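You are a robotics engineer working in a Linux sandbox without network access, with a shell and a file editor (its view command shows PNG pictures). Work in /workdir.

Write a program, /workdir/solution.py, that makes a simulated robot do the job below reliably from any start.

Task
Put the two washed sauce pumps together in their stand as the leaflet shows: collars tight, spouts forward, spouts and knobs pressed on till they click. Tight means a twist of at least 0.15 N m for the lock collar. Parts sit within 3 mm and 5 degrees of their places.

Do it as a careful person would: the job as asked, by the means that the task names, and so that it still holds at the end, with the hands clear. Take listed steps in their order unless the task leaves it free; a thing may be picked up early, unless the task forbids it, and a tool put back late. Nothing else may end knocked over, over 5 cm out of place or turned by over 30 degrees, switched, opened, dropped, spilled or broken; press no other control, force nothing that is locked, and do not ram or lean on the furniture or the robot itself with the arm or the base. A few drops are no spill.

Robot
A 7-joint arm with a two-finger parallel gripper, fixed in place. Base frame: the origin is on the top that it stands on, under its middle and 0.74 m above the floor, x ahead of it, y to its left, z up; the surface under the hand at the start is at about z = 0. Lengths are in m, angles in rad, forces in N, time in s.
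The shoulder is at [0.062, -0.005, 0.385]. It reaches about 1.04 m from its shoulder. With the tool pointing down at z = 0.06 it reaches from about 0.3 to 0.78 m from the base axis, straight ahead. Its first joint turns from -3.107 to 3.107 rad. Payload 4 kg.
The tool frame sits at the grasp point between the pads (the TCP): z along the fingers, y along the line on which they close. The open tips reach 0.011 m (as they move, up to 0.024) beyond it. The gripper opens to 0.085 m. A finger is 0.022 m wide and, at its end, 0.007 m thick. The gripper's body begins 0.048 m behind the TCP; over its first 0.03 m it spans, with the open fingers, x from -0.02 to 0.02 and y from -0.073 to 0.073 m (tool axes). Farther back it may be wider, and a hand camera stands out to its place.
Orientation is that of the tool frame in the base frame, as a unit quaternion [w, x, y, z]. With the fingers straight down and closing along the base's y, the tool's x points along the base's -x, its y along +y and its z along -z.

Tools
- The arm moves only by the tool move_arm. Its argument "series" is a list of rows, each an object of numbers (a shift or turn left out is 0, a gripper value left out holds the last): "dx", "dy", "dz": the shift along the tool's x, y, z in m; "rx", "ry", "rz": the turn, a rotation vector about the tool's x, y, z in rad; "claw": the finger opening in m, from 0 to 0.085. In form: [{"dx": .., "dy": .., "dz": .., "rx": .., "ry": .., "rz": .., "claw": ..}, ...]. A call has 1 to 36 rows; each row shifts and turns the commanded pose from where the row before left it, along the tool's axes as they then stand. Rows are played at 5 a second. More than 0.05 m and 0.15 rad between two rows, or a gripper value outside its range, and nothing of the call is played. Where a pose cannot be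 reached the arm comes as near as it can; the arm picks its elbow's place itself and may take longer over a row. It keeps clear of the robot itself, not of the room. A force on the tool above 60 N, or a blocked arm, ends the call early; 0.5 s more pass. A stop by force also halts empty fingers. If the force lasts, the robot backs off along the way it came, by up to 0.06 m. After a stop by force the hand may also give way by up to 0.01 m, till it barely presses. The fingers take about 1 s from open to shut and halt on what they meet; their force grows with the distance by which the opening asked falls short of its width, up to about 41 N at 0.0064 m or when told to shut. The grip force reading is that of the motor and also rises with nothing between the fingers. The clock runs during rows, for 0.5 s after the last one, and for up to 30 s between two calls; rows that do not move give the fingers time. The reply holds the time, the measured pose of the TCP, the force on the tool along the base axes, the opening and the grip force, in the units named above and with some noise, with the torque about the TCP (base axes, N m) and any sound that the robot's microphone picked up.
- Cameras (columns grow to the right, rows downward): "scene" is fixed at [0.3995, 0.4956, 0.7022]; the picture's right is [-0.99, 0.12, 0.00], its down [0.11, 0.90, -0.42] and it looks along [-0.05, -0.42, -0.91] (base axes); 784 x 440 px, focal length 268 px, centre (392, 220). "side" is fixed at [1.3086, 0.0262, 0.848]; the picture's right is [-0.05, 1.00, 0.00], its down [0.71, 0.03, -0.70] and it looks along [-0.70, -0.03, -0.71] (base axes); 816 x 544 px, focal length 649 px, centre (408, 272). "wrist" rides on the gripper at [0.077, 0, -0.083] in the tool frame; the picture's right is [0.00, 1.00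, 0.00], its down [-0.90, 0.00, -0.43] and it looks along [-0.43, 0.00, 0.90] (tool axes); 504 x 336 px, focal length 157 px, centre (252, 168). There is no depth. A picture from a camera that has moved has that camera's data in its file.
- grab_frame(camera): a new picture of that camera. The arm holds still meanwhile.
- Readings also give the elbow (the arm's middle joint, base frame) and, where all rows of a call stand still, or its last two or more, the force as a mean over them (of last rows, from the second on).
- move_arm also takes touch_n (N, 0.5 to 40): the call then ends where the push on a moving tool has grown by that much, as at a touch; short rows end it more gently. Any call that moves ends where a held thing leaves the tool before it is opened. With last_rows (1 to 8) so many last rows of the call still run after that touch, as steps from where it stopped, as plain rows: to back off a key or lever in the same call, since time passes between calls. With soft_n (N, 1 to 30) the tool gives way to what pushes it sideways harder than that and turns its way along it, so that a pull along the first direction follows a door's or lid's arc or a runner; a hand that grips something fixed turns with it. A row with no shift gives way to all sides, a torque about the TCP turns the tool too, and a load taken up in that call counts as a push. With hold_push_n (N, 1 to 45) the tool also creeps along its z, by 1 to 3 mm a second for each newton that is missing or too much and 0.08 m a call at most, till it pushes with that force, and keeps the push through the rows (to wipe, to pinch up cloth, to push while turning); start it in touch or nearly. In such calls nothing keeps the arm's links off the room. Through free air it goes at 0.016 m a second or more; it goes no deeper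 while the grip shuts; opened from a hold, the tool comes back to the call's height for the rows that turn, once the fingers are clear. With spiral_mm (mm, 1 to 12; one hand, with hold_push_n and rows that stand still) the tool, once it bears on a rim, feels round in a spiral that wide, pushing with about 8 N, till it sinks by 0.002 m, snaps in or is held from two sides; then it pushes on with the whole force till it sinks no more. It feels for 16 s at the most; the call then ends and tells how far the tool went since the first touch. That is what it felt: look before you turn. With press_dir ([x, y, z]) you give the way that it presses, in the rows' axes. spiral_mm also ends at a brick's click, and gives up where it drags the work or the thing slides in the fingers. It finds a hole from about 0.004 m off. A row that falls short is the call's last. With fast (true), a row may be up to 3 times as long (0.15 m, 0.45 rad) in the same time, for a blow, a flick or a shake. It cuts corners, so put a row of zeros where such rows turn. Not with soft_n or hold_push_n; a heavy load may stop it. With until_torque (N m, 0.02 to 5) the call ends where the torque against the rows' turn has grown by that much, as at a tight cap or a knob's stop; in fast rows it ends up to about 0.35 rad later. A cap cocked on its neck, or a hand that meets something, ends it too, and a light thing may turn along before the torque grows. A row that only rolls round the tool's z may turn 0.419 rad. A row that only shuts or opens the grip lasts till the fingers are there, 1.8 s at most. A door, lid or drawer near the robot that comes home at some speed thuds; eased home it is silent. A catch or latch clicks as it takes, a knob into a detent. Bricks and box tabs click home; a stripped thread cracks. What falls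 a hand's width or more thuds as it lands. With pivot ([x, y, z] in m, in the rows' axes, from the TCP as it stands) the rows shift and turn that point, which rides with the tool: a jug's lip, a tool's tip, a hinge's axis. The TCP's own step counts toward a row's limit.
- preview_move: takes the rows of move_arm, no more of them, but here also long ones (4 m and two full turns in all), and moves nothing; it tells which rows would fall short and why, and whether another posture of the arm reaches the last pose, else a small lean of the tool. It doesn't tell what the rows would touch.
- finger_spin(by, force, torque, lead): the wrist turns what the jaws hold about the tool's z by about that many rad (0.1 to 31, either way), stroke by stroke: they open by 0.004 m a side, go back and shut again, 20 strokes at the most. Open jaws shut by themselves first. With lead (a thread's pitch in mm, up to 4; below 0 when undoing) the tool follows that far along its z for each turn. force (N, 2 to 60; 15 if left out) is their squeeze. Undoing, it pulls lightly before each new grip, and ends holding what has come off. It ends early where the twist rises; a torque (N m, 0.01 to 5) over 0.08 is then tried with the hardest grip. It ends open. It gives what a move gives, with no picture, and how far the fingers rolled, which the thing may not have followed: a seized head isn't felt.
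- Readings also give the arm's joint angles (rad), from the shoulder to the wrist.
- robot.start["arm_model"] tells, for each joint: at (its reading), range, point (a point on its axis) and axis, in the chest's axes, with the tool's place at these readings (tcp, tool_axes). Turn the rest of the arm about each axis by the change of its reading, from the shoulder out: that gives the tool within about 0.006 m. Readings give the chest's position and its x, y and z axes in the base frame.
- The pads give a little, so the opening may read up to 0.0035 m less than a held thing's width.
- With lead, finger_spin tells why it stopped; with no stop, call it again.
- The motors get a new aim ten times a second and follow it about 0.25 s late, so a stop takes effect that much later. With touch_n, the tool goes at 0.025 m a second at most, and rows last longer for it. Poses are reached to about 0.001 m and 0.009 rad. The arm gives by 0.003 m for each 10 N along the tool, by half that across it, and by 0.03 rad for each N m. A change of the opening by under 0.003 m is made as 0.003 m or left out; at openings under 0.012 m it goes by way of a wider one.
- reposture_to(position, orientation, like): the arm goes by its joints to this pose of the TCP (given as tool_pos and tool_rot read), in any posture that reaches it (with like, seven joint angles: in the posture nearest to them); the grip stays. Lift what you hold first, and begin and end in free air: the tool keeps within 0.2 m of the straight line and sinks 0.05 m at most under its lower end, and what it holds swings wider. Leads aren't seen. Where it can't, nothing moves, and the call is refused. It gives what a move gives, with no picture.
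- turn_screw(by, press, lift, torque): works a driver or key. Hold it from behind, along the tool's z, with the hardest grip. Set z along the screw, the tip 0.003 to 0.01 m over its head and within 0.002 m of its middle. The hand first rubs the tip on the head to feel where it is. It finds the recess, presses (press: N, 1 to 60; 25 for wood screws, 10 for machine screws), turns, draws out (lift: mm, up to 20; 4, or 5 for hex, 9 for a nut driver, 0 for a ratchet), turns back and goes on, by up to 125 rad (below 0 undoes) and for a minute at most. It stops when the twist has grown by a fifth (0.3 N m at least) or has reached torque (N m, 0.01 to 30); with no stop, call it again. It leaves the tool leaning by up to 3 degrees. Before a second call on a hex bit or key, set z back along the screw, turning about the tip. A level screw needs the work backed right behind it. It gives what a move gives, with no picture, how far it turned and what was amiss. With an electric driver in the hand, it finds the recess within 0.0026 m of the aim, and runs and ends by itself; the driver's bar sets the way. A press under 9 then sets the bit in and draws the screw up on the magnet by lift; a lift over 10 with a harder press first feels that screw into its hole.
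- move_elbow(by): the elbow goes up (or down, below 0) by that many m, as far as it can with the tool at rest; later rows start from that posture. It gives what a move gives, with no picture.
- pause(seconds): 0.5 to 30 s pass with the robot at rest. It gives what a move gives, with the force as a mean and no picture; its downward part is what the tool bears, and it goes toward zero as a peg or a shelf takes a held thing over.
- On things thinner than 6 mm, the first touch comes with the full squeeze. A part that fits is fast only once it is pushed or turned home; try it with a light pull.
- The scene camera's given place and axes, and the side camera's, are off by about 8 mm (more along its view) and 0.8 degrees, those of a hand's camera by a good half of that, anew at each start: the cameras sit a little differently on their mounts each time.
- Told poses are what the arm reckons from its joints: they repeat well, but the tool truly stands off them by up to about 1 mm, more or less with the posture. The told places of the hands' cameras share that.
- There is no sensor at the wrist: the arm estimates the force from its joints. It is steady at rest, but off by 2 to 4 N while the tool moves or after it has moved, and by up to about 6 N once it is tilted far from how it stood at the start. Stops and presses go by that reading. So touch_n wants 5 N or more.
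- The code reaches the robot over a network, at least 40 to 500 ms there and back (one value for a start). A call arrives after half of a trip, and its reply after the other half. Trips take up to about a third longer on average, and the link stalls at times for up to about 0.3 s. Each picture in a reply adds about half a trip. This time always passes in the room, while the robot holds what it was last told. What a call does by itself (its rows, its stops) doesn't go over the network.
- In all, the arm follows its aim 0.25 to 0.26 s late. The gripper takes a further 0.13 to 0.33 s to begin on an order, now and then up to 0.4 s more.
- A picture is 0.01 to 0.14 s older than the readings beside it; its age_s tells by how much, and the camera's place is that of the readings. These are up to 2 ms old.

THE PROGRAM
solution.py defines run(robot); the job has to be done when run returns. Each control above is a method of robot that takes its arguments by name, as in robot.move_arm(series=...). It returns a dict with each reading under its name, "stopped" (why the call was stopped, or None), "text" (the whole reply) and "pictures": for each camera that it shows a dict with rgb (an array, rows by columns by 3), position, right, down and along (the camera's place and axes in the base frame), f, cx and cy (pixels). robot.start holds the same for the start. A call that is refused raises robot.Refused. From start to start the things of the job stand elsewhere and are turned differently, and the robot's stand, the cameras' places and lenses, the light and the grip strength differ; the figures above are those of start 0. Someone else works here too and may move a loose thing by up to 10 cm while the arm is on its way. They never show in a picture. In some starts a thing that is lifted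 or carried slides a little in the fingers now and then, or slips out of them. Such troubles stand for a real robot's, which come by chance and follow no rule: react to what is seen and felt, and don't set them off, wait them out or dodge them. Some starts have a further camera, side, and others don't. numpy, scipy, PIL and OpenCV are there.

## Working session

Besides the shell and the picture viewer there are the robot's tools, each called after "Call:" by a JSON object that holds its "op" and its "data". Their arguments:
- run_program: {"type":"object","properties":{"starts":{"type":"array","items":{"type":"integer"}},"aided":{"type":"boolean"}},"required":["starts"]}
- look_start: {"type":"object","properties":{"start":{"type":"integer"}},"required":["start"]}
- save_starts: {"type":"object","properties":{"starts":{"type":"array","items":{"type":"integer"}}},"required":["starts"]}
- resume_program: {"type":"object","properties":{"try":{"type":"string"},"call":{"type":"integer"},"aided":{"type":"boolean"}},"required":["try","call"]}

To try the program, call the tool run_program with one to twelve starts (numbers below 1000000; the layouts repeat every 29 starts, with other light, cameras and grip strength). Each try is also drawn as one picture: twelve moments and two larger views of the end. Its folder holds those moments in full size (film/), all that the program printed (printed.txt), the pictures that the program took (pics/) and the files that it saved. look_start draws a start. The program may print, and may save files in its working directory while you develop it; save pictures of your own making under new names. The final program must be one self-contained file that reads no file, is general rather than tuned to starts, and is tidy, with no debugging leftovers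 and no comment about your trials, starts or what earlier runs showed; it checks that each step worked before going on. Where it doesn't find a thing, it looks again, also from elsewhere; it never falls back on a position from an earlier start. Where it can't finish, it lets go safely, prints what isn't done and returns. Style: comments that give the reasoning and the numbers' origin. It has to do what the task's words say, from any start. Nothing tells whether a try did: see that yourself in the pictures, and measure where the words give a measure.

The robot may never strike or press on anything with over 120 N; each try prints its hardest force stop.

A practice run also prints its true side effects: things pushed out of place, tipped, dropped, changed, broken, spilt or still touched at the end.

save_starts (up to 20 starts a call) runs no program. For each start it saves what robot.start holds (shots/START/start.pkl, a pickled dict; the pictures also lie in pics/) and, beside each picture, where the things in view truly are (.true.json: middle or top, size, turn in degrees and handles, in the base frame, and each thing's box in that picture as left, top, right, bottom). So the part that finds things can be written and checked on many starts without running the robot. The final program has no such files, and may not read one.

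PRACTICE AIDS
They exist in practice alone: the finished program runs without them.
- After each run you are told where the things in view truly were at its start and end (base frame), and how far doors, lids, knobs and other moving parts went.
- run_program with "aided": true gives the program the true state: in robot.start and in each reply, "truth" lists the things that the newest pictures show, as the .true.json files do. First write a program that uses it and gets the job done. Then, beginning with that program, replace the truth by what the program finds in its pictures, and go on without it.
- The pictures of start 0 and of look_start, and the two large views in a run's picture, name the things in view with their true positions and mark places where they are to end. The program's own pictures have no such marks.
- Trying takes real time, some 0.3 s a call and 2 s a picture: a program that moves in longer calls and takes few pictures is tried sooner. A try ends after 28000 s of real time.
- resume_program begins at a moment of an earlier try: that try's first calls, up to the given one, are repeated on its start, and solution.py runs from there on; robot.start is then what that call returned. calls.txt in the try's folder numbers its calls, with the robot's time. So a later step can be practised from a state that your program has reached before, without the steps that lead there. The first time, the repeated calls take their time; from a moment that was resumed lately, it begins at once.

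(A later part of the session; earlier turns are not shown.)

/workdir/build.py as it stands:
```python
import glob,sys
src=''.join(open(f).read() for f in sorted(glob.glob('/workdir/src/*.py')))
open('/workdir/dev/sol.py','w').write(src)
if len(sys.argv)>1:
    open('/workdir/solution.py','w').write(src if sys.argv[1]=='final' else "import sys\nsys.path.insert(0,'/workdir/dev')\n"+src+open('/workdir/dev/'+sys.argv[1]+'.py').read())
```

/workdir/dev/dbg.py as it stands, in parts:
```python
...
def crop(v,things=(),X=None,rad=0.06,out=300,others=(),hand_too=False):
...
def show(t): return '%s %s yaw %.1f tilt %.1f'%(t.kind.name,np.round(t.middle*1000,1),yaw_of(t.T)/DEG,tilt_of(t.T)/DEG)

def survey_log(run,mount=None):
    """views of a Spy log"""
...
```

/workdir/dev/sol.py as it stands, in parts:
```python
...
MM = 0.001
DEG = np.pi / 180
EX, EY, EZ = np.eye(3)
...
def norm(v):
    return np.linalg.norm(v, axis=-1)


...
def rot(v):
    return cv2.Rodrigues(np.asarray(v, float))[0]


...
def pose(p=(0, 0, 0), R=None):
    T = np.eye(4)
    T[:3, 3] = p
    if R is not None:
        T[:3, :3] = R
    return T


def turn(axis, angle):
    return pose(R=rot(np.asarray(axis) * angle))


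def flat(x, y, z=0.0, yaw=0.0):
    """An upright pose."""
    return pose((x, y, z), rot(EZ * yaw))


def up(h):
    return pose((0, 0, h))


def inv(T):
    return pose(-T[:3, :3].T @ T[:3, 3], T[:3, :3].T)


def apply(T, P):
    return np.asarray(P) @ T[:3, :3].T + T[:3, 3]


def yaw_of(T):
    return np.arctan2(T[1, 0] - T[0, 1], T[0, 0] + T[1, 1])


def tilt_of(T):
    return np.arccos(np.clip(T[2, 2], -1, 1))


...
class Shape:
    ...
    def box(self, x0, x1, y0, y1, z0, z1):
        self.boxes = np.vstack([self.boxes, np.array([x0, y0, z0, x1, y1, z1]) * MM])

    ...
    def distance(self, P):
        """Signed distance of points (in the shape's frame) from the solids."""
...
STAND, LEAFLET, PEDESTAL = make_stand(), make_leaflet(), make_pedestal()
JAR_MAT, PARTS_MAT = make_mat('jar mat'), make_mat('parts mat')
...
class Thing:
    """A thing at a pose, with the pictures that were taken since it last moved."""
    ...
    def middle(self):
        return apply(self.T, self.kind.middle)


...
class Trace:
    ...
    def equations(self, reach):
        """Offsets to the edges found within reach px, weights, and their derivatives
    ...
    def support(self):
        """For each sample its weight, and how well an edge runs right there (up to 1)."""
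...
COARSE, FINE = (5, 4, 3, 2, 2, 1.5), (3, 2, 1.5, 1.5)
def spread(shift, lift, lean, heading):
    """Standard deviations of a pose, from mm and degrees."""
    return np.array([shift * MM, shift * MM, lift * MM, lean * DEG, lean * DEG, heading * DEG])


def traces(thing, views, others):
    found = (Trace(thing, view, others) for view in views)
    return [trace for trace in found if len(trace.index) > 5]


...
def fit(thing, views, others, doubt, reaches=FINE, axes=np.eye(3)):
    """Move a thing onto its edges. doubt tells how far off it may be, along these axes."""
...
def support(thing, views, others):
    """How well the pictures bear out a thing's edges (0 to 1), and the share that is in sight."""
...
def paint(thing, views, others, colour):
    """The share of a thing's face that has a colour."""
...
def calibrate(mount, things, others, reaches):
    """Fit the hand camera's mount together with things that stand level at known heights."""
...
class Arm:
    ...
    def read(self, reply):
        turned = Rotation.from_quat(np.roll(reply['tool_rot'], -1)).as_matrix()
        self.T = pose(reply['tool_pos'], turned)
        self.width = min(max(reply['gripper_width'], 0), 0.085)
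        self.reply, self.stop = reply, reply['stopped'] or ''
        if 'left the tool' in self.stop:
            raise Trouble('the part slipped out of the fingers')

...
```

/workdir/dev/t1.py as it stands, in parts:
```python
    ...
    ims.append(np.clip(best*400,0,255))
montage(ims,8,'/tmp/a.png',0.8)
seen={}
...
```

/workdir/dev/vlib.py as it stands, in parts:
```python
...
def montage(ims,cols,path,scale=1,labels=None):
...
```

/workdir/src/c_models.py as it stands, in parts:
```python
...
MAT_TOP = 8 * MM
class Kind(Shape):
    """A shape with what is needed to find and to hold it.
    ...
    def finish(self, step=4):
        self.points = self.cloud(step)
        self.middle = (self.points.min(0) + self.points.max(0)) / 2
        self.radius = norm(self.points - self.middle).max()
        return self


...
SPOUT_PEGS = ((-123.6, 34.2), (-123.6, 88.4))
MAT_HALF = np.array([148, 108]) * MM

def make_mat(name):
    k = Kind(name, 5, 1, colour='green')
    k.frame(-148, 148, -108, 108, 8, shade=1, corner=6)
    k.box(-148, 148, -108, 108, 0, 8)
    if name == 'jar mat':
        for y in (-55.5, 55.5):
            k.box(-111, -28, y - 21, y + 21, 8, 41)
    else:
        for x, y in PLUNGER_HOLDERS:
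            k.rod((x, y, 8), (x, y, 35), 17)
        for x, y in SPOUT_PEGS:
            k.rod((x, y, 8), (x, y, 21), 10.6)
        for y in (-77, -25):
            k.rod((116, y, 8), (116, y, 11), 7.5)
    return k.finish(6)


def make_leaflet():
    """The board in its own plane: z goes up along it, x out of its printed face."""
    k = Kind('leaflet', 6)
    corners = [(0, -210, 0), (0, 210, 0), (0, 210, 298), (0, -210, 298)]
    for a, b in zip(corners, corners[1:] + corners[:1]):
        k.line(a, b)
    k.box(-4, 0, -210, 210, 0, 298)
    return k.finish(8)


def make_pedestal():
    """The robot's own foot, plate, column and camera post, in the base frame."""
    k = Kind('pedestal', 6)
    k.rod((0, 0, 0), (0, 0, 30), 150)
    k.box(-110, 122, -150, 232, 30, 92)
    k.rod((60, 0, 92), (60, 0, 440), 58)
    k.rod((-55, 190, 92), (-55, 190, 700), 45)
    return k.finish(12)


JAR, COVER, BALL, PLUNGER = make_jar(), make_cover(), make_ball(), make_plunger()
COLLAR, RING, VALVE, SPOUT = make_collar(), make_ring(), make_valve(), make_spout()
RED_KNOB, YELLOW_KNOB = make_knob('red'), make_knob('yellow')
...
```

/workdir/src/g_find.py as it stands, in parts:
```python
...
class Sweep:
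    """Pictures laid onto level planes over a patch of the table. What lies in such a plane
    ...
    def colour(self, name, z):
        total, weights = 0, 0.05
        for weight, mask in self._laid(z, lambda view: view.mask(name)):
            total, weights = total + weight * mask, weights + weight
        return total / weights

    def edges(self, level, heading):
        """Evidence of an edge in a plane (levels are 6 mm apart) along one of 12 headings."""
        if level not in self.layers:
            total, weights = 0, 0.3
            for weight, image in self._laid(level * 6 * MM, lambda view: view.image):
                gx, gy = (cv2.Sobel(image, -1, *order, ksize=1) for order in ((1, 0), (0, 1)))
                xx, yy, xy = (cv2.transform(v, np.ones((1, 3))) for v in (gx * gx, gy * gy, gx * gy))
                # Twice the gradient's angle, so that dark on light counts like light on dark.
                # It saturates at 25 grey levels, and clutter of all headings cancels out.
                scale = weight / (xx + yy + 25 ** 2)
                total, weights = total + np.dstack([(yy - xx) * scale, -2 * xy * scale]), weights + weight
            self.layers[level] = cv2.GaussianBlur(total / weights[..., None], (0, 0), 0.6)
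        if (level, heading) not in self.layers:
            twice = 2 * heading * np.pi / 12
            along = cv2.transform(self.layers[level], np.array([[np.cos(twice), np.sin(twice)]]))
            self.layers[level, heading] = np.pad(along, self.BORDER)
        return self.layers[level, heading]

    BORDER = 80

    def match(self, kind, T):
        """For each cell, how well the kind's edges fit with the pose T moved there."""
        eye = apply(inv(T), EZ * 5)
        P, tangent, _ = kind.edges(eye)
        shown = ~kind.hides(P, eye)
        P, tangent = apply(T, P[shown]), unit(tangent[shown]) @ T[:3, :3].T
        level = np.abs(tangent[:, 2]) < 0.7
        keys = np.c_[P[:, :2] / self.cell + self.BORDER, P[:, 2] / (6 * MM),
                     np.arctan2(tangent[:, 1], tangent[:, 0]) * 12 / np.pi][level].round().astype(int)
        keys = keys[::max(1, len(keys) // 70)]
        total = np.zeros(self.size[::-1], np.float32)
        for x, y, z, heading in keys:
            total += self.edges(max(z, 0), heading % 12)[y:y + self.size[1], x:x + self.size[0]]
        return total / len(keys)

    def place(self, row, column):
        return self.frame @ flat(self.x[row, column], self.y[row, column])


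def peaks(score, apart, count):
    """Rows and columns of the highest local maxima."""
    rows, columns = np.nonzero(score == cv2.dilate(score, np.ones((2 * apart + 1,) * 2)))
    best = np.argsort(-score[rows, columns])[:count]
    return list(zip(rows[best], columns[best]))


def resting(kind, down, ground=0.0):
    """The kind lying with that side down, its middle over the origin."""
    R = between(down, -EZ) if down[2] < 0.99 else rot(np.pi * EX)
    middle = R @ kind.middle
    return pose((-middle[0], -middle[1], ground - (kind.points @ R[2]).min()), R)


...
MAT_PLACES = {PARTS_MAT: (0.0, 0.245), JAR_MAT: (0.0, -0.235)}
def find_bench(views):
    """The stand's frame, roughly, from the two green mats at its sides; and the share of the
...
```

```bash
cd /workdir && python3 - <<'E'
import re
s=open('src/g_find.py').read()
s=s.replace("""            along = cv2.transform(self.layers[level], np.array([[np.cos(twice), np.sin(twice)]]))
            self.layers[level, heading] = np.pad(along, self.BORDER)
        return self.layers[level, heading]

    BORDER = 80
""","""            along = np.array([[np.cos(twice), np.sin(twice)]])
            self.layers[level, heading] = cv2.transform(self.layers[level], along)
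        return self.layers[level, heading]
""")
s=s.replace("P[:, :2] / self.cell + self.BORDER,","P[:, :2] / self.cell,")
s=s.replace("""        total = np.zeros(self.size[::-1], np.float32)
        for x, y, z, heading in keys:
            total += self.edges(max(z, 0), heading % 12)[y:y + self.size[1], x:x + self.size[0]]
""","""        total = np.zeros(self.size[::-1], np.float32)
        for x, y, z, heading in keys:
            there = np.s_[max(y, 0):min(y, 0) or None, max(x, 0):min(x, 0) or None]
            here = np.s_[max(-y, 0):min(-y, 0) or None, max(-x, 0):min(-x, 0) or None]
            total[here] += self.edges(max(z, 0), heading % 12)[there]
""")
open('src/g_find.py','w').write(s)
E
python3 build.py && cd dev && cat > t2.py <<'E'
from dbg import *
import time,sys
LEAN=turn(EY,-30*DEG)
for st in (0,2,6,9,12,23):
    mount=np.zeros(6)
    s,V,tr=survey_log('017_start%d'%st,mount)
    frame,share=find_bench(V)
    t0=time.time()
    sw=Sweep(V,frame,(-0.45,-0.56),(0.27,0.58),0.003)
    out=[]
    for kind,T0,(x,y) in ((STAND,np.eye(4),(0,0)),(PARTS_MAT,np.eye(4),MAT_PLACES[PARTS_MAT]),(JAR_MAT,np.eye(4),MAT_PLACES[JAR_MAT]),(LEAFLET,up(0.005)@LEAN,(-0.22,0.03))):
        near=(np.hypot(sw.x-x,sw.y-y)<0.09)
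        best=(-1,)
        for a in np.arange(-12,12.1,1.5)*DEG:
            T=flat(0,0,0,a)@T0
            m=sw.match(kind,T)*near
            c=np.unravel_index(m.argmax(),m.shape)
            if m[c]>best[0]: best=(m[c],sw.place(*c)@T)
        t=Thing(kind,best[1],V)
        fit(t,V,out,spread(10,0.1,0.05,3) if kind is not LEAFLET else spread(30,3,3,3),(6,5)+COARSE)
        out.append(t)
    def rep():
        for t in out:
            L=inv(out[0].T)@t.T
            print('   %s %s yaw %.1f tilt %.1f sup %.2f'%(t.kind.name,np.round((t.T if t.kind is STAND else L)[:3,3]*1000,1),yaw_of(t.T if t.kind is STAND else L)/DEG,tilt_of(L)/DEG,support(t,V,out)[0]),end=';')
        print()
    print(st); rep()
    calibrate(mount,out[:3],out,(3,3,2,2,1.5,1.5))
    print('  mount',np.round(mount[:3]*1000,1),np.round(mount[3:]/DEG,2),'%.1f s'%(time.time()-t0)); rep()
    if st==int(sys.argv[1]): montage([crop(v,out,out=336,others=out) for v in V[1:10]],3,'/tmp/a.png')
E
python3 t2.py 6
```

```text
0
   stand [490.   14.9  -0. ] yaw -45.2 tilt 0.0 sup 0.47;   parts mat [  8.8 250.4  -0.4] yaw -0.0 tilt 0.1 sup 0.65;   jar mat [   7.2 -252.6   -0. ] yaw 0.3 tilt 0.0 sup 0.39;   leaflet [-206.    76.4    5. ] yaw -2.3 tilt 31.3 sup 0.40;
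  mount [-1.6  1.2 -0.7] [-0.05 -0.06  0.12] 1.0 s
   stand [488.8  16.5  -0. ] yaw -45.2 tilt 0.0 sup 0.50;   parts mat [  9.1 250.7  -0.4] yaw -0.0 tilt 0.1 sup 0.68;   jar mat [  11.4 -251.4   -0. ] yaw 0.1 tilt 0.0 sup 0.43;   leaflet [-204.    76.1    5. ] yaw -2.3 tilt 31.3 sup 0.37;
2
   stand [ 3.895e+02 -3.895e+02  3.000e-01] yaw 0.1 tilt 0.0 sup 0.51;   parts mat [  9.7 251.   -0.4] yaw 0.1 tilt 0.1 sup 0.59;   jar mat [ 7.000e-01 -2.729e+02 -1.000e-01] yaw -6.1 tilt 0.0 sup 0.49;   leaflet [-177.9   45.     7.6] yaw -0.7 tilt 31.1 sup 0.68;
  mount [2.8 1.5 4.4] [0.31 0.1  0.09] 0.9 s
   stand [ 3.857e+02 -3.878e+02  3.000e-01] yaw -0.0 tilt 0.0 sup 0.57;   parts mat [  9.1 249.4  -0.4] yaw 0.2 tilt 0.1 sup 0.65;   jar mat [ 1.000e+00 -2.755e+02 -1.000e-01] yaw -6.1 tilt 0.0 sup 0.50;   leaflet [-174.2   42.9    7.6] yaw -0.5 tilt 31.1 sup 0.68;
6
   stand [547.3   3.7   0.6] yaw 44.1 tilt 0.0 sup 0.45;   parts mat [-3.000e-01  2.345e+02 -1.000e-01] yaw 5.2 tilt 0.1 sup 0.61;   jar mat [  -0.4 -229.9   -0.8] yaw 5.3 tilt 0.0 sup 0.44;   leaflet [-232.6  -20.8    7. ] yaw -1.2 tilt 31.5 sup 0.62;
  mount [1.7 2.5 6.8] [ 0.11 -0.05 -0.2 ] 1.0 s
   stand [547.8  -3.9   0.6] yaw 45.0 tilt 0.0 sup 0.58;   parts mat [ 6.500e+00  2.369e+02 -1.000e-01] yaw 4.5 tilt 0.1 sup 0.65;   jar mat [  -3.  -226.5   -0.8] yaw 4.1 tilt 0.0 sup 0.45;   leaflet [-227.8  -11.5    7. ] yaw -2.1 tilt 31.5 sup 0.64;
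9
   stand [ 6.21e+02 -3.20e+00 -2.00e-01] yaw 45.2 tilt 0.0 sup 0.53;   parts mat [ 1.270e+01  2.507e+02 -1.000e-01] yaw -0.5 tilt 0.0 sup 0.60;   jar mat [ 2.850e+01 -2.185e+02  1.000e-01] yaw -1.9 tilt 0.0 sup 0.46;   leaflet [-204.9   36.8    2.7] yaw -6.2 tilt 30.0 sup 0.41;
  mount [-1.8  3.1 -3.4] [-0.02  0.21 -0.01] 0.9 s
   stand [ 6.207e+02 -2.000e+00 -2.000e-01] yaw 45.2 tilt 0.0 sup 0.55;   parts mat [ 1.010e+01  2.509e+02 -1.000e-01] yaw -0.2 tilt 0.0 sup 0.67;   jar mat [ 3.000e+01 -2.186e+02  1.000e-01] yaw -1.7 tilt 0.0 sup 0.55;   leaflet [-205.5   35.3    2.7] yaw -6.1 tilt 30.0 sup 0.31;
12
   stand [ 5.85e+02 -3.93e+01  2.00e-01] yaw 43.3 tilt 0.0 sup 0.35;   parts mat [ 2.80e+00  2.47e+02 -1.00e-01] yaw 1.8 tilt 0.0 sup 0.53;   jar mat [   3.4 -262.9   -0.3] yaw -4.5 tilt 0.0 sup 0.43;   leaflet [-185.9  -21.6    8.1] yaw 2.9 tilt 31.0 sup 0.52;
  mount [-0.4 -4.8  3.3] [-0.27 -0.36  0.17] 1.0 s
   stand [ 5.861e+02 -3.760e+01  2.000e-01] yaw 44.6 tilt 0.0 sup 0.44;   parts mat [ 6.900e+00  2.477e+02 -1.000e-01] yaw 0.1 tilt 0.0 sup 0.64;   jar mat [  -1.9 -259.4   -0.3] yaw -6.3 tilt 0.0 sup 0.46;   leaflet [-188.3  -17.7    8.2] yaw 1.5 tilt 31.0 sup 0.48;
23
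   stand [ 3.057e+02 -3.844e+02  2.000e-01] yaw -93.8 tilt 0.0 sup 0.32;   parts mat [-4.700e+00  2.469e+02 -1.000e-01] yaw 4.0 tilt 0.1 sup 0.57;   jar mat [  25.9 -249.2   -0.3] yaw 3.6 tilt 0.1 sup 0.44;   leaflet [-175.5   97.1   12.5] yaw 0.8 tilt 31.5 sup 0.32;
  mount [-5.5  0.5  6.6] [ 0.27 -0.15  0.08] 1.0 s
   stand [ 3.084e+02 -3.818e+02  2.000e-01] yaw -91.0 tilt 0.0 sup 0.47;   parts mat [ 6.500e+00  2.472e+02 -1.000e-01] yaw 1.0 tilt 0.1 sup 0.67;   jar mat [  15.5 -247.7   -0.3] yaw 0.9 tilt 0.1 sup 0.56;   leaflet [-167.8  102.9   12.5] yaw -2.0 tilt 31.5 sup 0.29;
```

View /tmp/a.png

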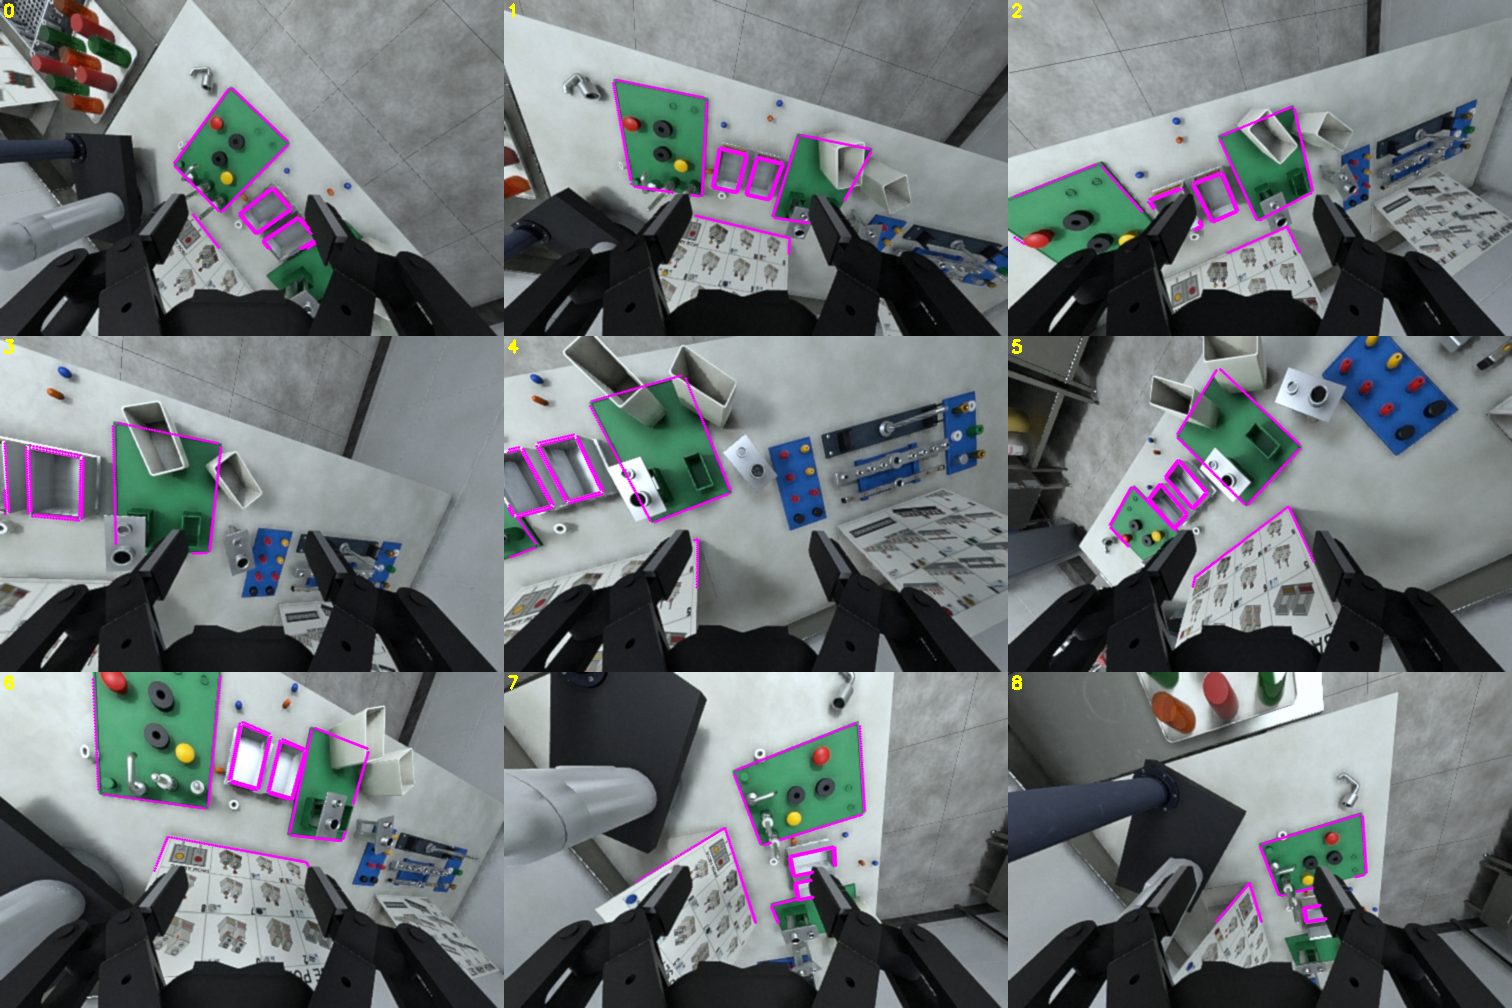

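```bash
cd /workdir/dev && cat > t3.py <<'E'
from dbg import *
import time,sys
np.set_printoptions(suppress=True,linewidth=200)
LEAN=turn(EY,-31*DEG)
def sides(t,V,out,ax):
    # mean outward offset (mm) of each side
    res={}
    for tr in traces(t,V,out):
        off,w,J,_=tr.equations(2)
        P=apply(inv(t.T),tr.points); tan=t.kind.fixed[tr.index,3:6]
        for p,tn,o,ww,j in zip(P,tan,off,w,J):
            k=ax[0] if abs(tn[ax[0]])<0.5 else ax[1]
            s=np.sign(p[k]-t.kind.middle[k]); g=j[:3]@t.T[:3,k]*s
            a=res.setdefault((k,s),[0,0]); a[0]+=ww*g*o; a[1]+=ww*g*g
    return {k:round(1000*a[0]/a[1],1) for k,a in sorted(res.items())}
for st in (0,2,6,9,12,23):
    mount=np.zeros(6)
    s,V,tr=survey_log('017_start%d'%st,mount)
    frame,share=find_bench(V)
    sw=Sweep(V,frame,(-0.45,-0.56),(0.27,0.58),0.004)
    out=[]
    for kind,T0,(x,y) in ((STAND,np.eye(4),(0,0)),(PARTS_MAT,np.eye(4),MAT_PLACES[PARTS_MAT]),(JAR_MAT,np.eye(4),MAT_PLACES[JAR_MAT])):
        near=(np.hypot(sw.x-x,sw.y-y)<0.09)
        best=(-1,)
        for a in np.arange(-12,12.1,1.5)*DEG:
            T=flat(0,0,0,a)@T0
            m=sw.match(kind,T)*near
            c=np.unravel_index(m.argmax(),m.shape)
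            if m[c]>best[0]: best=(m[c],sw.place(*c)@T)
        out.append(Thing(kind,best[1],V))
    calibrate(mount,out,out,(8,6,5,4,4,3,3,2,2,2,1.5,1.5))
    print(st,'mount',np.round(mount[:3]*1000,1),np.round(mount[3:]/DEG,2),show(out[0]),[round(support(t,V,out)[0],2) for t in out])
    print('   ',[list(sides(t,V,out,(0,1)).values()) for t in out[1:]])
    frame=out[0].T
    sw=Sweep(V,frame,(-0.55,-0.45),(0.0,0.45),0.004)
    near=(abs(sw.x+0.21)<0.1)&(abs(sw.y)<0.2); C=[]
    for a in np.arange(-12,12.1,1.5)*DEG:
        T=flat(0,0,0.007,a)@LEAN
        m=sw.match(LEAFLET,T)*near
        c=np.unravel_index(m.argmax(),m.shape); C.append((m[c],sw.place(*c)@T))
    C.sort(key=lambda c:-c[0]); R=[]
    for sc,T in C[:3]:
        for dy in np.arange(-4,5)*0.02:
            t=Thing(LEAFLET,T@flat(0,dy)); fit(t,V,out,spread(30,1,1,3),COARSE); R.append((support(t,V,out)[0],dy,t))
    R.sort(key=lambda c:-c[0]); t=R[0][2]; L=inv(frame)@t.T
    print('    leaflet',np.round([c[0] for c in C[:3]],2),[(round(r[0],2),round(r[1],2)) for r in R[:3]],np.round(L[:3,3]*1000),round(yaw_of(L)/DEG,1),round(tilt_of(L)/DEG,1),list(sides(t,V,out,(1,2)).values()))
E
python3 t3.py 2>&1 | sed 's/np.float64//g'
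```

```text
0 mount [-1.9  1.6 -0.6] [-0.06 -0.01  0.09] stand [488.6  16.5  23.5] yaw -45.2 tilt 0.0 [(0.49), (0.69), (0.43)]
    [[(0.6), (0.3), (1.1), (0.7)], [(1.6), (0.3), (0.2), (0.3)]]
    leaflet [0.33 0.31 0.31] [((0.62), (0.0)), ((0.62), (-0.08)), ((0.41), (0.0))] [-207.   61.    6.] -2.2 30.7 [(0.4), (0.2), (0.3), (0.1)]
2 mount [2.8 1.6 4.7] [0.32 0.13 0.1 ] stand [ 385.6 -387.7   23.5] yaw -0.1 tilt 0.0 [(0.57), (0.67), (0.49)]
    [[(0.3), (0.4), (0.5), (1.5)], [(0.4), (0.4), (0.5), (0.4)]]
    leaflet [0.59 0.51 0.49] [((0.7), (0.0)), ((0.7), (0.0)), ((0.69), (0.0))] [-177.   44.    5.] -0.4 30.2 [(0.1), (0.0), (0.1), (0.0)]
6 mount [1.5 2.3 7.1] [ 0.13 -0.03 -0.22] stand [547.8  -3.8  23.5] yaw 45.0 tilt 0.0 [(0.57), (0.64), (0.44)]
    [[(1.2), (0.4), (0.7), (0.3)], [(0.3), (0.3), (0.3), (0.2)]]
    leaflet [0.27 0.24 0.23] [((0.68), (-0.02)), ((0.68), (0.0)), ((0.66), (-0.02))] [-227.  -11.    6.] -3.1 30.5 [(0.0), (0.0), (0.0)]
9 mount [-2.1  3.4 -3.7] [-0.    0.24  0.  ] stand [620.8  -1.9  23.5] yaw 45.2 tilt 0.0 [(0.55), (0.67), (0.55)]
    [[(0.7), (0.2), (0.4), (0.2)], [(0.8), (0.5), (0.5), (0.9)]]
    leaflet [0.44 0.38 0.38] [((0.67), (0.0)), ((0.67), (-0.04)), ((0.64), (-0.04))] [-207.   23.    6.] -6.2 30.8 [(0.7), (0.4), (0.1), (0.0)]
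12 mount [-1.3 -0.3  7.7] [ 0.35 -0.37  0.26] stand [585.3 -40.3  23.5] yaw 44.9 tilt 0.0 [(0.51), (0.64), (0.43)]
    [[(0.2), (0.0), (0.6), (0.7)], [(0.2), (0.1), (0.4), (0.1)]]
    leaflet [0.36 0.31 0.3 ] [((0.66), (0.0)), ((0.66), (0.0)), ((0.58), (0.04))] [-183.   -9.    4.] 0.2 31.0 [(0.0), (0.0), (-0.1), (-0.0)]
23 mount [-6.5  0.7  6.2] [ 0.44 -0.06  0.03] stand [ 308.1 -382.1   23.5] yaw -89.8 tilt 0.0 [(0.51), (0.67), (0.54)]
    [[(0.6), (0.3), (0.8), (0.6)], [(0.6), (0.3), (0.8), (0.8)]]
    leaflet [0.39 0.38 0.36] [((0.37), (-0.06)), ((0.37), (-0.02)), ((0.37), (-0.04))] [-170.  136.    6.] -3.6 30.9 [(-0.1), (-0.1), (0.3), (0.1)]
```

```bash
cd /workdir/dev && cat >> t3.py <<'E'
montage([crop(v,out+[t],out=336,others=out) for v in V[1:10]],3,'/tmp/a.png',0.8)
E
sed -i 's/for st in (0,2,6,9,12,23)/for st in (23,)/' t3.py && python3 t3.py >/dev/null
```

```text
(no output)
```

View /tmp/a.png

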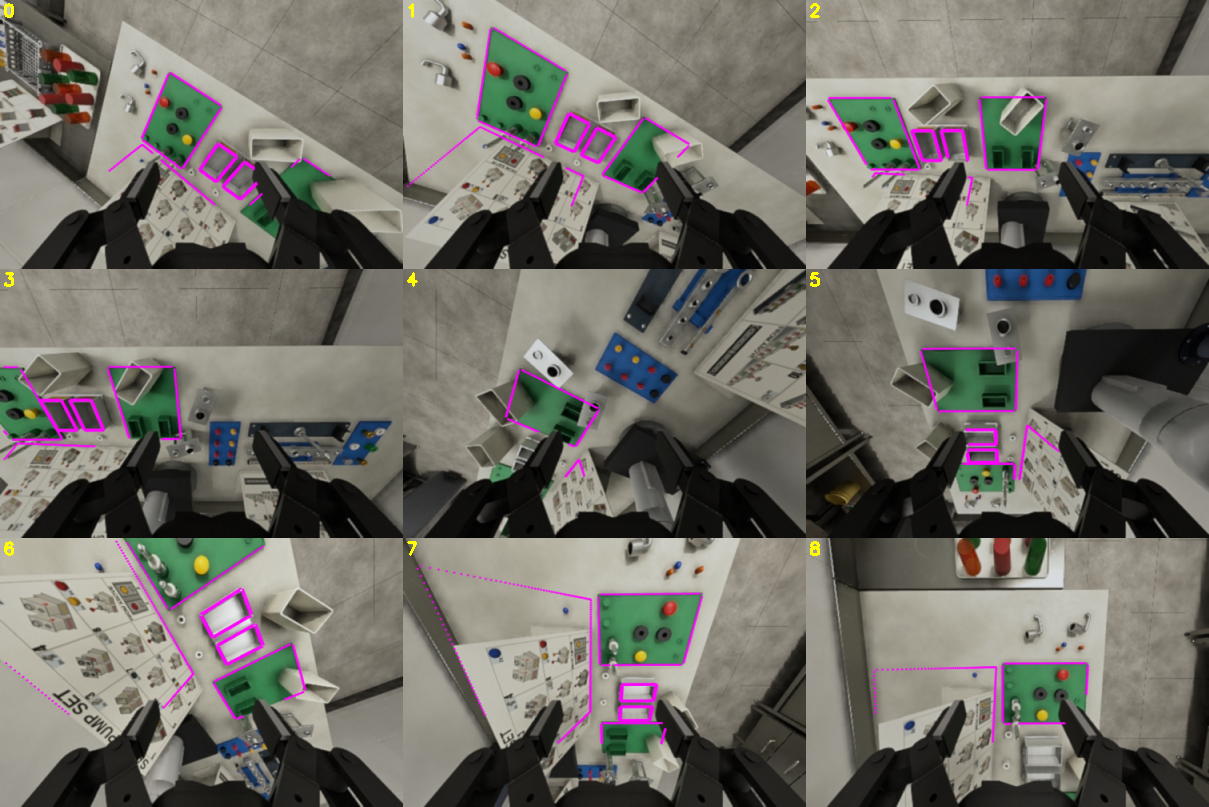

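```bash
cd /workdir && python3 - <<'E'
s=open('src/c_models.py').read()
a=s.index('def make_leaflet'); b=s.index('def make_pedestal')
s=s[:a]+'''def make_leaflet():
    """The board in its own plane: x goes down along it to its foot, z out of its print."""
    k = Kind('leaflet', 6)
    k.frame(-298, 0, -210, 210, 0)
    k.box(-298, 0, -210, 210, -4, 0)
    return k.finish(8)


'''+s[b:]
s=s.replace("""MAT_HALF = np.array([148, 108]) * MM""","""MAT_HALF = np.array([149, 109]) * MM""")
s=s.replace("k.frame(-148, 148, -108, 108, 8, shade=1, corner=6)","k.frame(-148.6, 148.6, -108.6, 108.6, 8, shade=1, corner=6)")
s=s.replace("k.box(-148, 148, -108, 108, 0, 8)","k.box(-148.6, 148.6, -108.6, 108.6, 0, 8)")
open('src/c_models.py','w').write(s)

s=open('src/g_find.py').read()
a=s.index('def peaks'); b=s.index('def resting')
s=s[:a].rstrip()+'''

    def best(self, kind, T, headings, count=1, bonus=0.0):
        """Scores and poses of the best matches, with the pose T turned to any of these headings.
        bonus is added to each cell's score."""
        score, which = np.full(self.size[::-1], -9.0), np.zeros(self.size[::-1])
        for heading in headings:
            match = self.match(kind, flat(0, 0, 0, heading) @ T) + bonus
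            which[match > score] = heading
            score = np.maximum(score, match)
        rows, columns = np.nonzero(score == cv2.dilate(score, np.ones((7, 7))))
        cells = sorted(zip(rows, columns), key=lambda cell: -score[cell])[:count]
        return [(score[cell], self.place(*cell) @ flat(0, 0, 0, which[cell]) @ T) for cell in cells]

    def only_near(self, x, y, radius):
        return np.where(np.hypot(self.x - x, self.y - y) < radius, 0, -5)


'''+s[b:]
s+='''

def find_fixtures(views, frame, mount):
    """The stand, the two mats and the leaflet. The camera's mount is fitted along with them."""
    sweep = Sweep(views, frame, (-0.5, -0.5), (0.25, 0.5), 4 * MM)
    headings = np.arange(-12, 12.1, 1.5) * DEG
    fixtures = [Thing(kind, sweep.best(kind, np.eye(4), headings, 1, sweep.only_near(*at, 0.09))[0][1], views)
                for kind, at in {STAND: (0, 0), **MAT_PLACES}.items()]
    calibrate(mount, fixtures, fixtures, (8, 6, 5, 4, 4, 3, 3, 2, 2, 2, 1.5, 1.5))
    # The leaflet stands behind the stand and leans back by 31 degrees. Its foot can be mistaken
    # for other lines, so each guess is checked by all four edges in the board's own plane.
    sweep = Sweep(views, fixtures[0].T, (-0.55, -0.45), (0, 0.45), 4 * MM)
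    behind, leaning = sweep.only_near(-0.24, 0, 0.16), up(6 * MM) @ turn(EY, 59 * DEG)
    guesses = [guess for heading in headings for guess in sweep.best(LEAFLET, leaning, [heading], 3, behind)]
    boards = []
    for _, T in sorted(guesses, key=lambda guess: -guess[0])[:30]:
        plane = Sweep(views, T, (-0.32, -0.36), (0.02, 0.36), 4 * MM)
        boards += plane.best(LEAFLET, np.eye(4), [0], 1, np.where(np.abs(plane.x) < 5 * MM, 0, -5))
    boards = [Thing(LEAFLET, T, views) for _, T in sorted(boards, key=lambda board: -board[0])[:6]]
    for board in boards:
        fit(board, views, fixtures, spread(20, 2, 1, 3), (6, 6) + COARSE)
    return fixtures + [max(boards, key=lambda board: support(board, views, fixtures)[0])]


def ground_under(P, things):
    """The height of the mats or the table under points."""
    height = np.zeros(len(P))
    for mat in things:
        if mat.kind in MAT_PLACES:
            height[(np.abs(apply(inv(mat.T), P)[:, :2]) < MAT_HALF).all(1)] = MAT_TOP
    return height


def overlap(a, b):
    """How deep two things reach into each other."""
    if norm(a.middle - b.middle) > a.kind.radius + b.kind.radius:
        return 0.0
    return -min(p.kind.distance(apply(inv(p.T) @ q.T, q.kind.points)).min() for p, q in ((a, b), (b, a)))


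def belief(thing, views, others):
    """How well pictures bear out a thing, by its edges and by its colour."""
    edges = support(thing, views, others)[0]
    if thing.kind.colour is None:
        return edges
    return np.sqrt(edges * paint(thing, views, others, thing.kind.colour))


def sightings(kind, sweep, others, count):
    """Things of a kind that the pictures may show, fitted, each with the belief in it."""
    guesses = []
    for down in kind.rests:
        T = resting(kind, down, MAT_TOP / 2)
        # Headings so close that the outline moves by 5 mm from one to the next.
        turns = kind.turns if abs(down[2]) > 0.99 else 1
        steps = round(2 * np.pi * kind.radius / (5 * MM) / turns) if turns and kind is not BALL else 1
        bonus = sweep.colour(kind.colour, apply(T, kind.middle)[2]) if kind.colour else 0.0
        found = sweep.best(kind, T, np.arange(steps) * 2 * np.pi / steps / max(turns, 1), count, bonus)
        guesses += found
        if turns == 1:
            # Which end is which shows better in the fit.
            guesses += [(score - 0.05, spun(kind, T, np.pi)) for score, T in found[:2]]
    things = []
    for _, T in sorted(guesses, key=lambda guess: -guess[0])[:2 * count]:
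        things.append(Thing(kind, T, sweep.views))
        fit(things[-1], sweep.views, others, spread(6, 4, 8, 10), COARSE)
    return [(belief(thing, sweep.views, others), thing) for thing in things]


def spun(kind, T, angle):
    """The pose turned about the upright line through the kind's middle."""
    middle = apply(T, kind.middle)
    return pose(middle, rot(angle * EZ)) @ pose(-middle) @ T
'''
open('src/g_find.py','w').write(s)
E
python3 build.py && cd dev && cat > t4.py <<'E'
from dbg import *
import time,sys
np.set_printoptions(suppress=True,linewidth=200)
NAMES={'sauce jar':JAR,'pump cover':COVER,'valve ball':BALL,'pump plunger':PLUNGER,'lock collar':COLLAR,'portion ring':RING,'outlet valve':VALVE,'sauce spout':SPOUT,'ketchup knob':RED_KNOB,'mustard knob':YELLOW_KNOB}
for st in map(int,sys.argv[1:]):
    mount=np.zeros(6)
    s,V,tr=survey_log(glob.glob('/workdir/runs/01[789]_start%d'%st)[-1].split('/')[-1],mount)
    TR={(t['name'],tuple(t['centre'])):t for T in tr for t in T}
    t0=time.time()
    frame,share=find_bench(V)
    fx=find_fixtures(V,frame,mount); L=inv(fx[0].T)@fx[3].T
    print(st,'%.1f s'%(time.time()-t0),[round(float(support(t,V,fx)[0]),2) for t in fx],np.round(L[:3,3]*1000),round(yaw_of(L)/DEG))
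    sw=Sweep(V,fx[0].T,(-0.33,-0.56),(0.27,0.58),0.003)
    for name,kind in NAMES.items():
        t0=time.time()
        S=sorted(sightings(kind,sw,fx,6),key=lambda s:-s[0]); o=''
        for b,t in S[:7]:
            d=[norm(t.middle-np.array(k[1]))*1000 for k in TR if k[0]==name]
            o+=' %.2f'%b+('[%.0f]'%min(d) if d and min(d)<15 else '(%d,%d)'%tuple(apply(inv(fx[0].T),t.middle)[:2]*100))
        print('  %-12s %d %.1fs'%(kind.name,sum(k[0]==name for k in TR),time.time()-t0),o)
E
python3 t4.py 23 2 6
```

```text
23 1.9 s [0.5, 0.67, 0.57, 0.62] [-176.   55.    7.] -3
  jar          2 2.1s  0.62[4] 0.62[3] 0.61[2] 0.60[3] 0.59[4] 0.58[4] 0.40(0,7)
  cover        2 4.0s  0.58[3] 0.48[1] 0.41(2,-43) 0.37(-2,-1) 0.35[3] 0.26(-18,26) 0.25(-1,51)
  ball         2 0.3s  0.63[4] 0.59[4] 0.47(-29,-48) 0.41(-6,-48) 0.40(-26,-48) 0.37(-21,-48)
  plunger      2 1.2s  0.53[5] 0.40(5,-7) 0.36(15,14) 0.34(5,7) 0.33(-11,10) 0.31(-21,-50) 0.28(-12,29)
  collar       2 0.9s  0.75[5] 0.73[6] 0.73[4] 0.71[6] 0.60(-27,-30) 0.50[11] 0.48(-31,-39)
  ring         2 0.8s  0.69(-18,8) 0.69(-18,8) 0.66(-17,21) 0.65(-17,16) 0.53(-18,14) 0.52(20,-10) 0.48(20,-11)
  valve        2 0.6s  0.67[4] 0.67[4] 0.49[1] 0.48[2] 0.48[1] 0.46[2] 0.31(7,33)
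  spout        1 1.5s  0.53[4] 0.49(-2,47) 0.39(9,33) 0.39(4,33) 0.38(2,16) 0.37(-2,16) 0.31(-3,45)
  red knob     1 0.7s  0.73[3] 0.68[5] 0.51[4] 0.50[4] 0.33(-21,-51) 0.28(-21,-51) 0.28(-21,-51)
  yellow knob  0 0.7s  0.80(0,17) 0.72(0,18) 0.71(0,18) 0.57(0,18) 0.28(-15,-56) 0.26(-9,-56) 0.21(-15,-55)
2 1.7 s [0.57, 0.7, 0.51, 0.7] [-177.   44.    6.] 0
  jar          2 2.0s  0.60[4] 0.60[4] 0.47(-6,-21) 0.45(-6,-21) 0.36(18,48) 0.34(15,51) 0.33(16,51)
  cover        2 3.9s  0.63[3] 0.61[3] 0.43(17,-7) 0.42(-9,-20) 0.40[1] 0.40(-2,-1) 0.39[3]
  ball         2 0.3s  0.79[2] 0.74[4] 0.52(-29,-48) 0.47(-27,-48) 0.43(-21,-48) 0.40(-22,-48)
  plunger      2 1.0s  0.53[4] 0.52[4] 0.43(5,7) 0.35(-4,7) 0.33(-11,2) 0.33(14,14) 0.31(15,-18)
  collar       2 0.8s  0.77[3] 0.76[3] 0.74[4] 0.70[11] 0.54(-28,34) 0.51(-28,44) 0.49(-28,53)
  ring         2 0.7s  0.65(-18,20) 0.59(-14,42) 0.57(-18,-2) 0.56(-18,6) 0.56(-14,42) 0.56(-18,6) 0.53(-18,2)
  valve        2 0.6s  0.78[2] 0.75[3] 0.58[5] 0.55[4] 0.49[7] 0.47[5] 0.37(7,32)
  spout        1 1.4s  0.54(-14,45) 0.49[3] 0.45(2,16) 0.37(-2,16) 0.35(8,33) 0.34(-24,-49) 0.34[5]
  red knob     1 0.7s  0.78[2] 0.76[4] 0.66[6] 0.61[7] 0.35(-21,-51) 0.33(-21,-52) 0.32(-21,-51)
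  yellow knob  0 0.7s  0.84(0,18) 0.78(0,18) 0.77(0,18) 0.64(0,17) 0.31(-14,-56) 0.26(-14,-56) 0.23(-8,-56)
6 1.7 s [0.57, 0.65, 0.46, 0.68] [-227.  -11.    5.] -3
  jar          2 2.1s  0.68[3] 0.65[2] 0.65[3] 0.59[2] 0.55[3] 0.55[3] 0.45(0,-3)
  cover        2 4.0s  0.59[1] 0.54[1] 0.41(-11,-17) 0.38[1] 0.36(-5,-17) 0.34[2] 0.33(-10,-18)
  ball         2 0.3s  0.80[4] 0.76[3] 0.52(-29,-48) 0.47(-6,-48) 0.36(-27,-48) 0.35(-20,-48)
  plunger      2 1.1s  0.55[3] 0.53[4] 0.31(5,6) 0.30(15,14) 0.29(9,38) 0.28(-10,5) 0.25(-9,-27)
  collar       2 0.8s  0.72[3] 0.70[4] 0.69[3] 0.64[8] 0.60(-28,-21) 0.48(-28,32) 0.45(-31,29)
  ring         2 0.8s  0.66(-22,13) 0.66(-22,13) 0.61(-22,16) 0.56[7] 0.55(-23,1) 0.55(-23,1) 0.53[3]
  valve        2 0.7s  0.71[3] 0.64[3] 0.63[2] 0.51[5] 0.47[6] 0.46[8] 0.24(6,31)
  spout        1 1.4s  0.52(10,43) 0.39(3,32) 0.38(7,32) 0.33(-1,15) 0.31(-24,-49) 0.31(-28,-51) 0.28(-23,-49)
  red knob     1 0.8s  0.75[3] 0.68[4] 0.58[4] 0.55[2] 0.29(-21,-52) 0.27(-9,-51) 0.26(-21,-52)
  yellow knob  0 0.8s  0.82(-2,18) 0.76(-2,18) 0.75(-2,18) 0.55(-2,18) 0.24(-14,-56) 0.21(-8,-56) 0.18(-8,-56)/workdir/dev/sol.py:1244: RuntimeWarning: invalid value encountered in sqrt
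  return np.sqrt(edges * paint(thing, views, others, thing.kind.colour))
```

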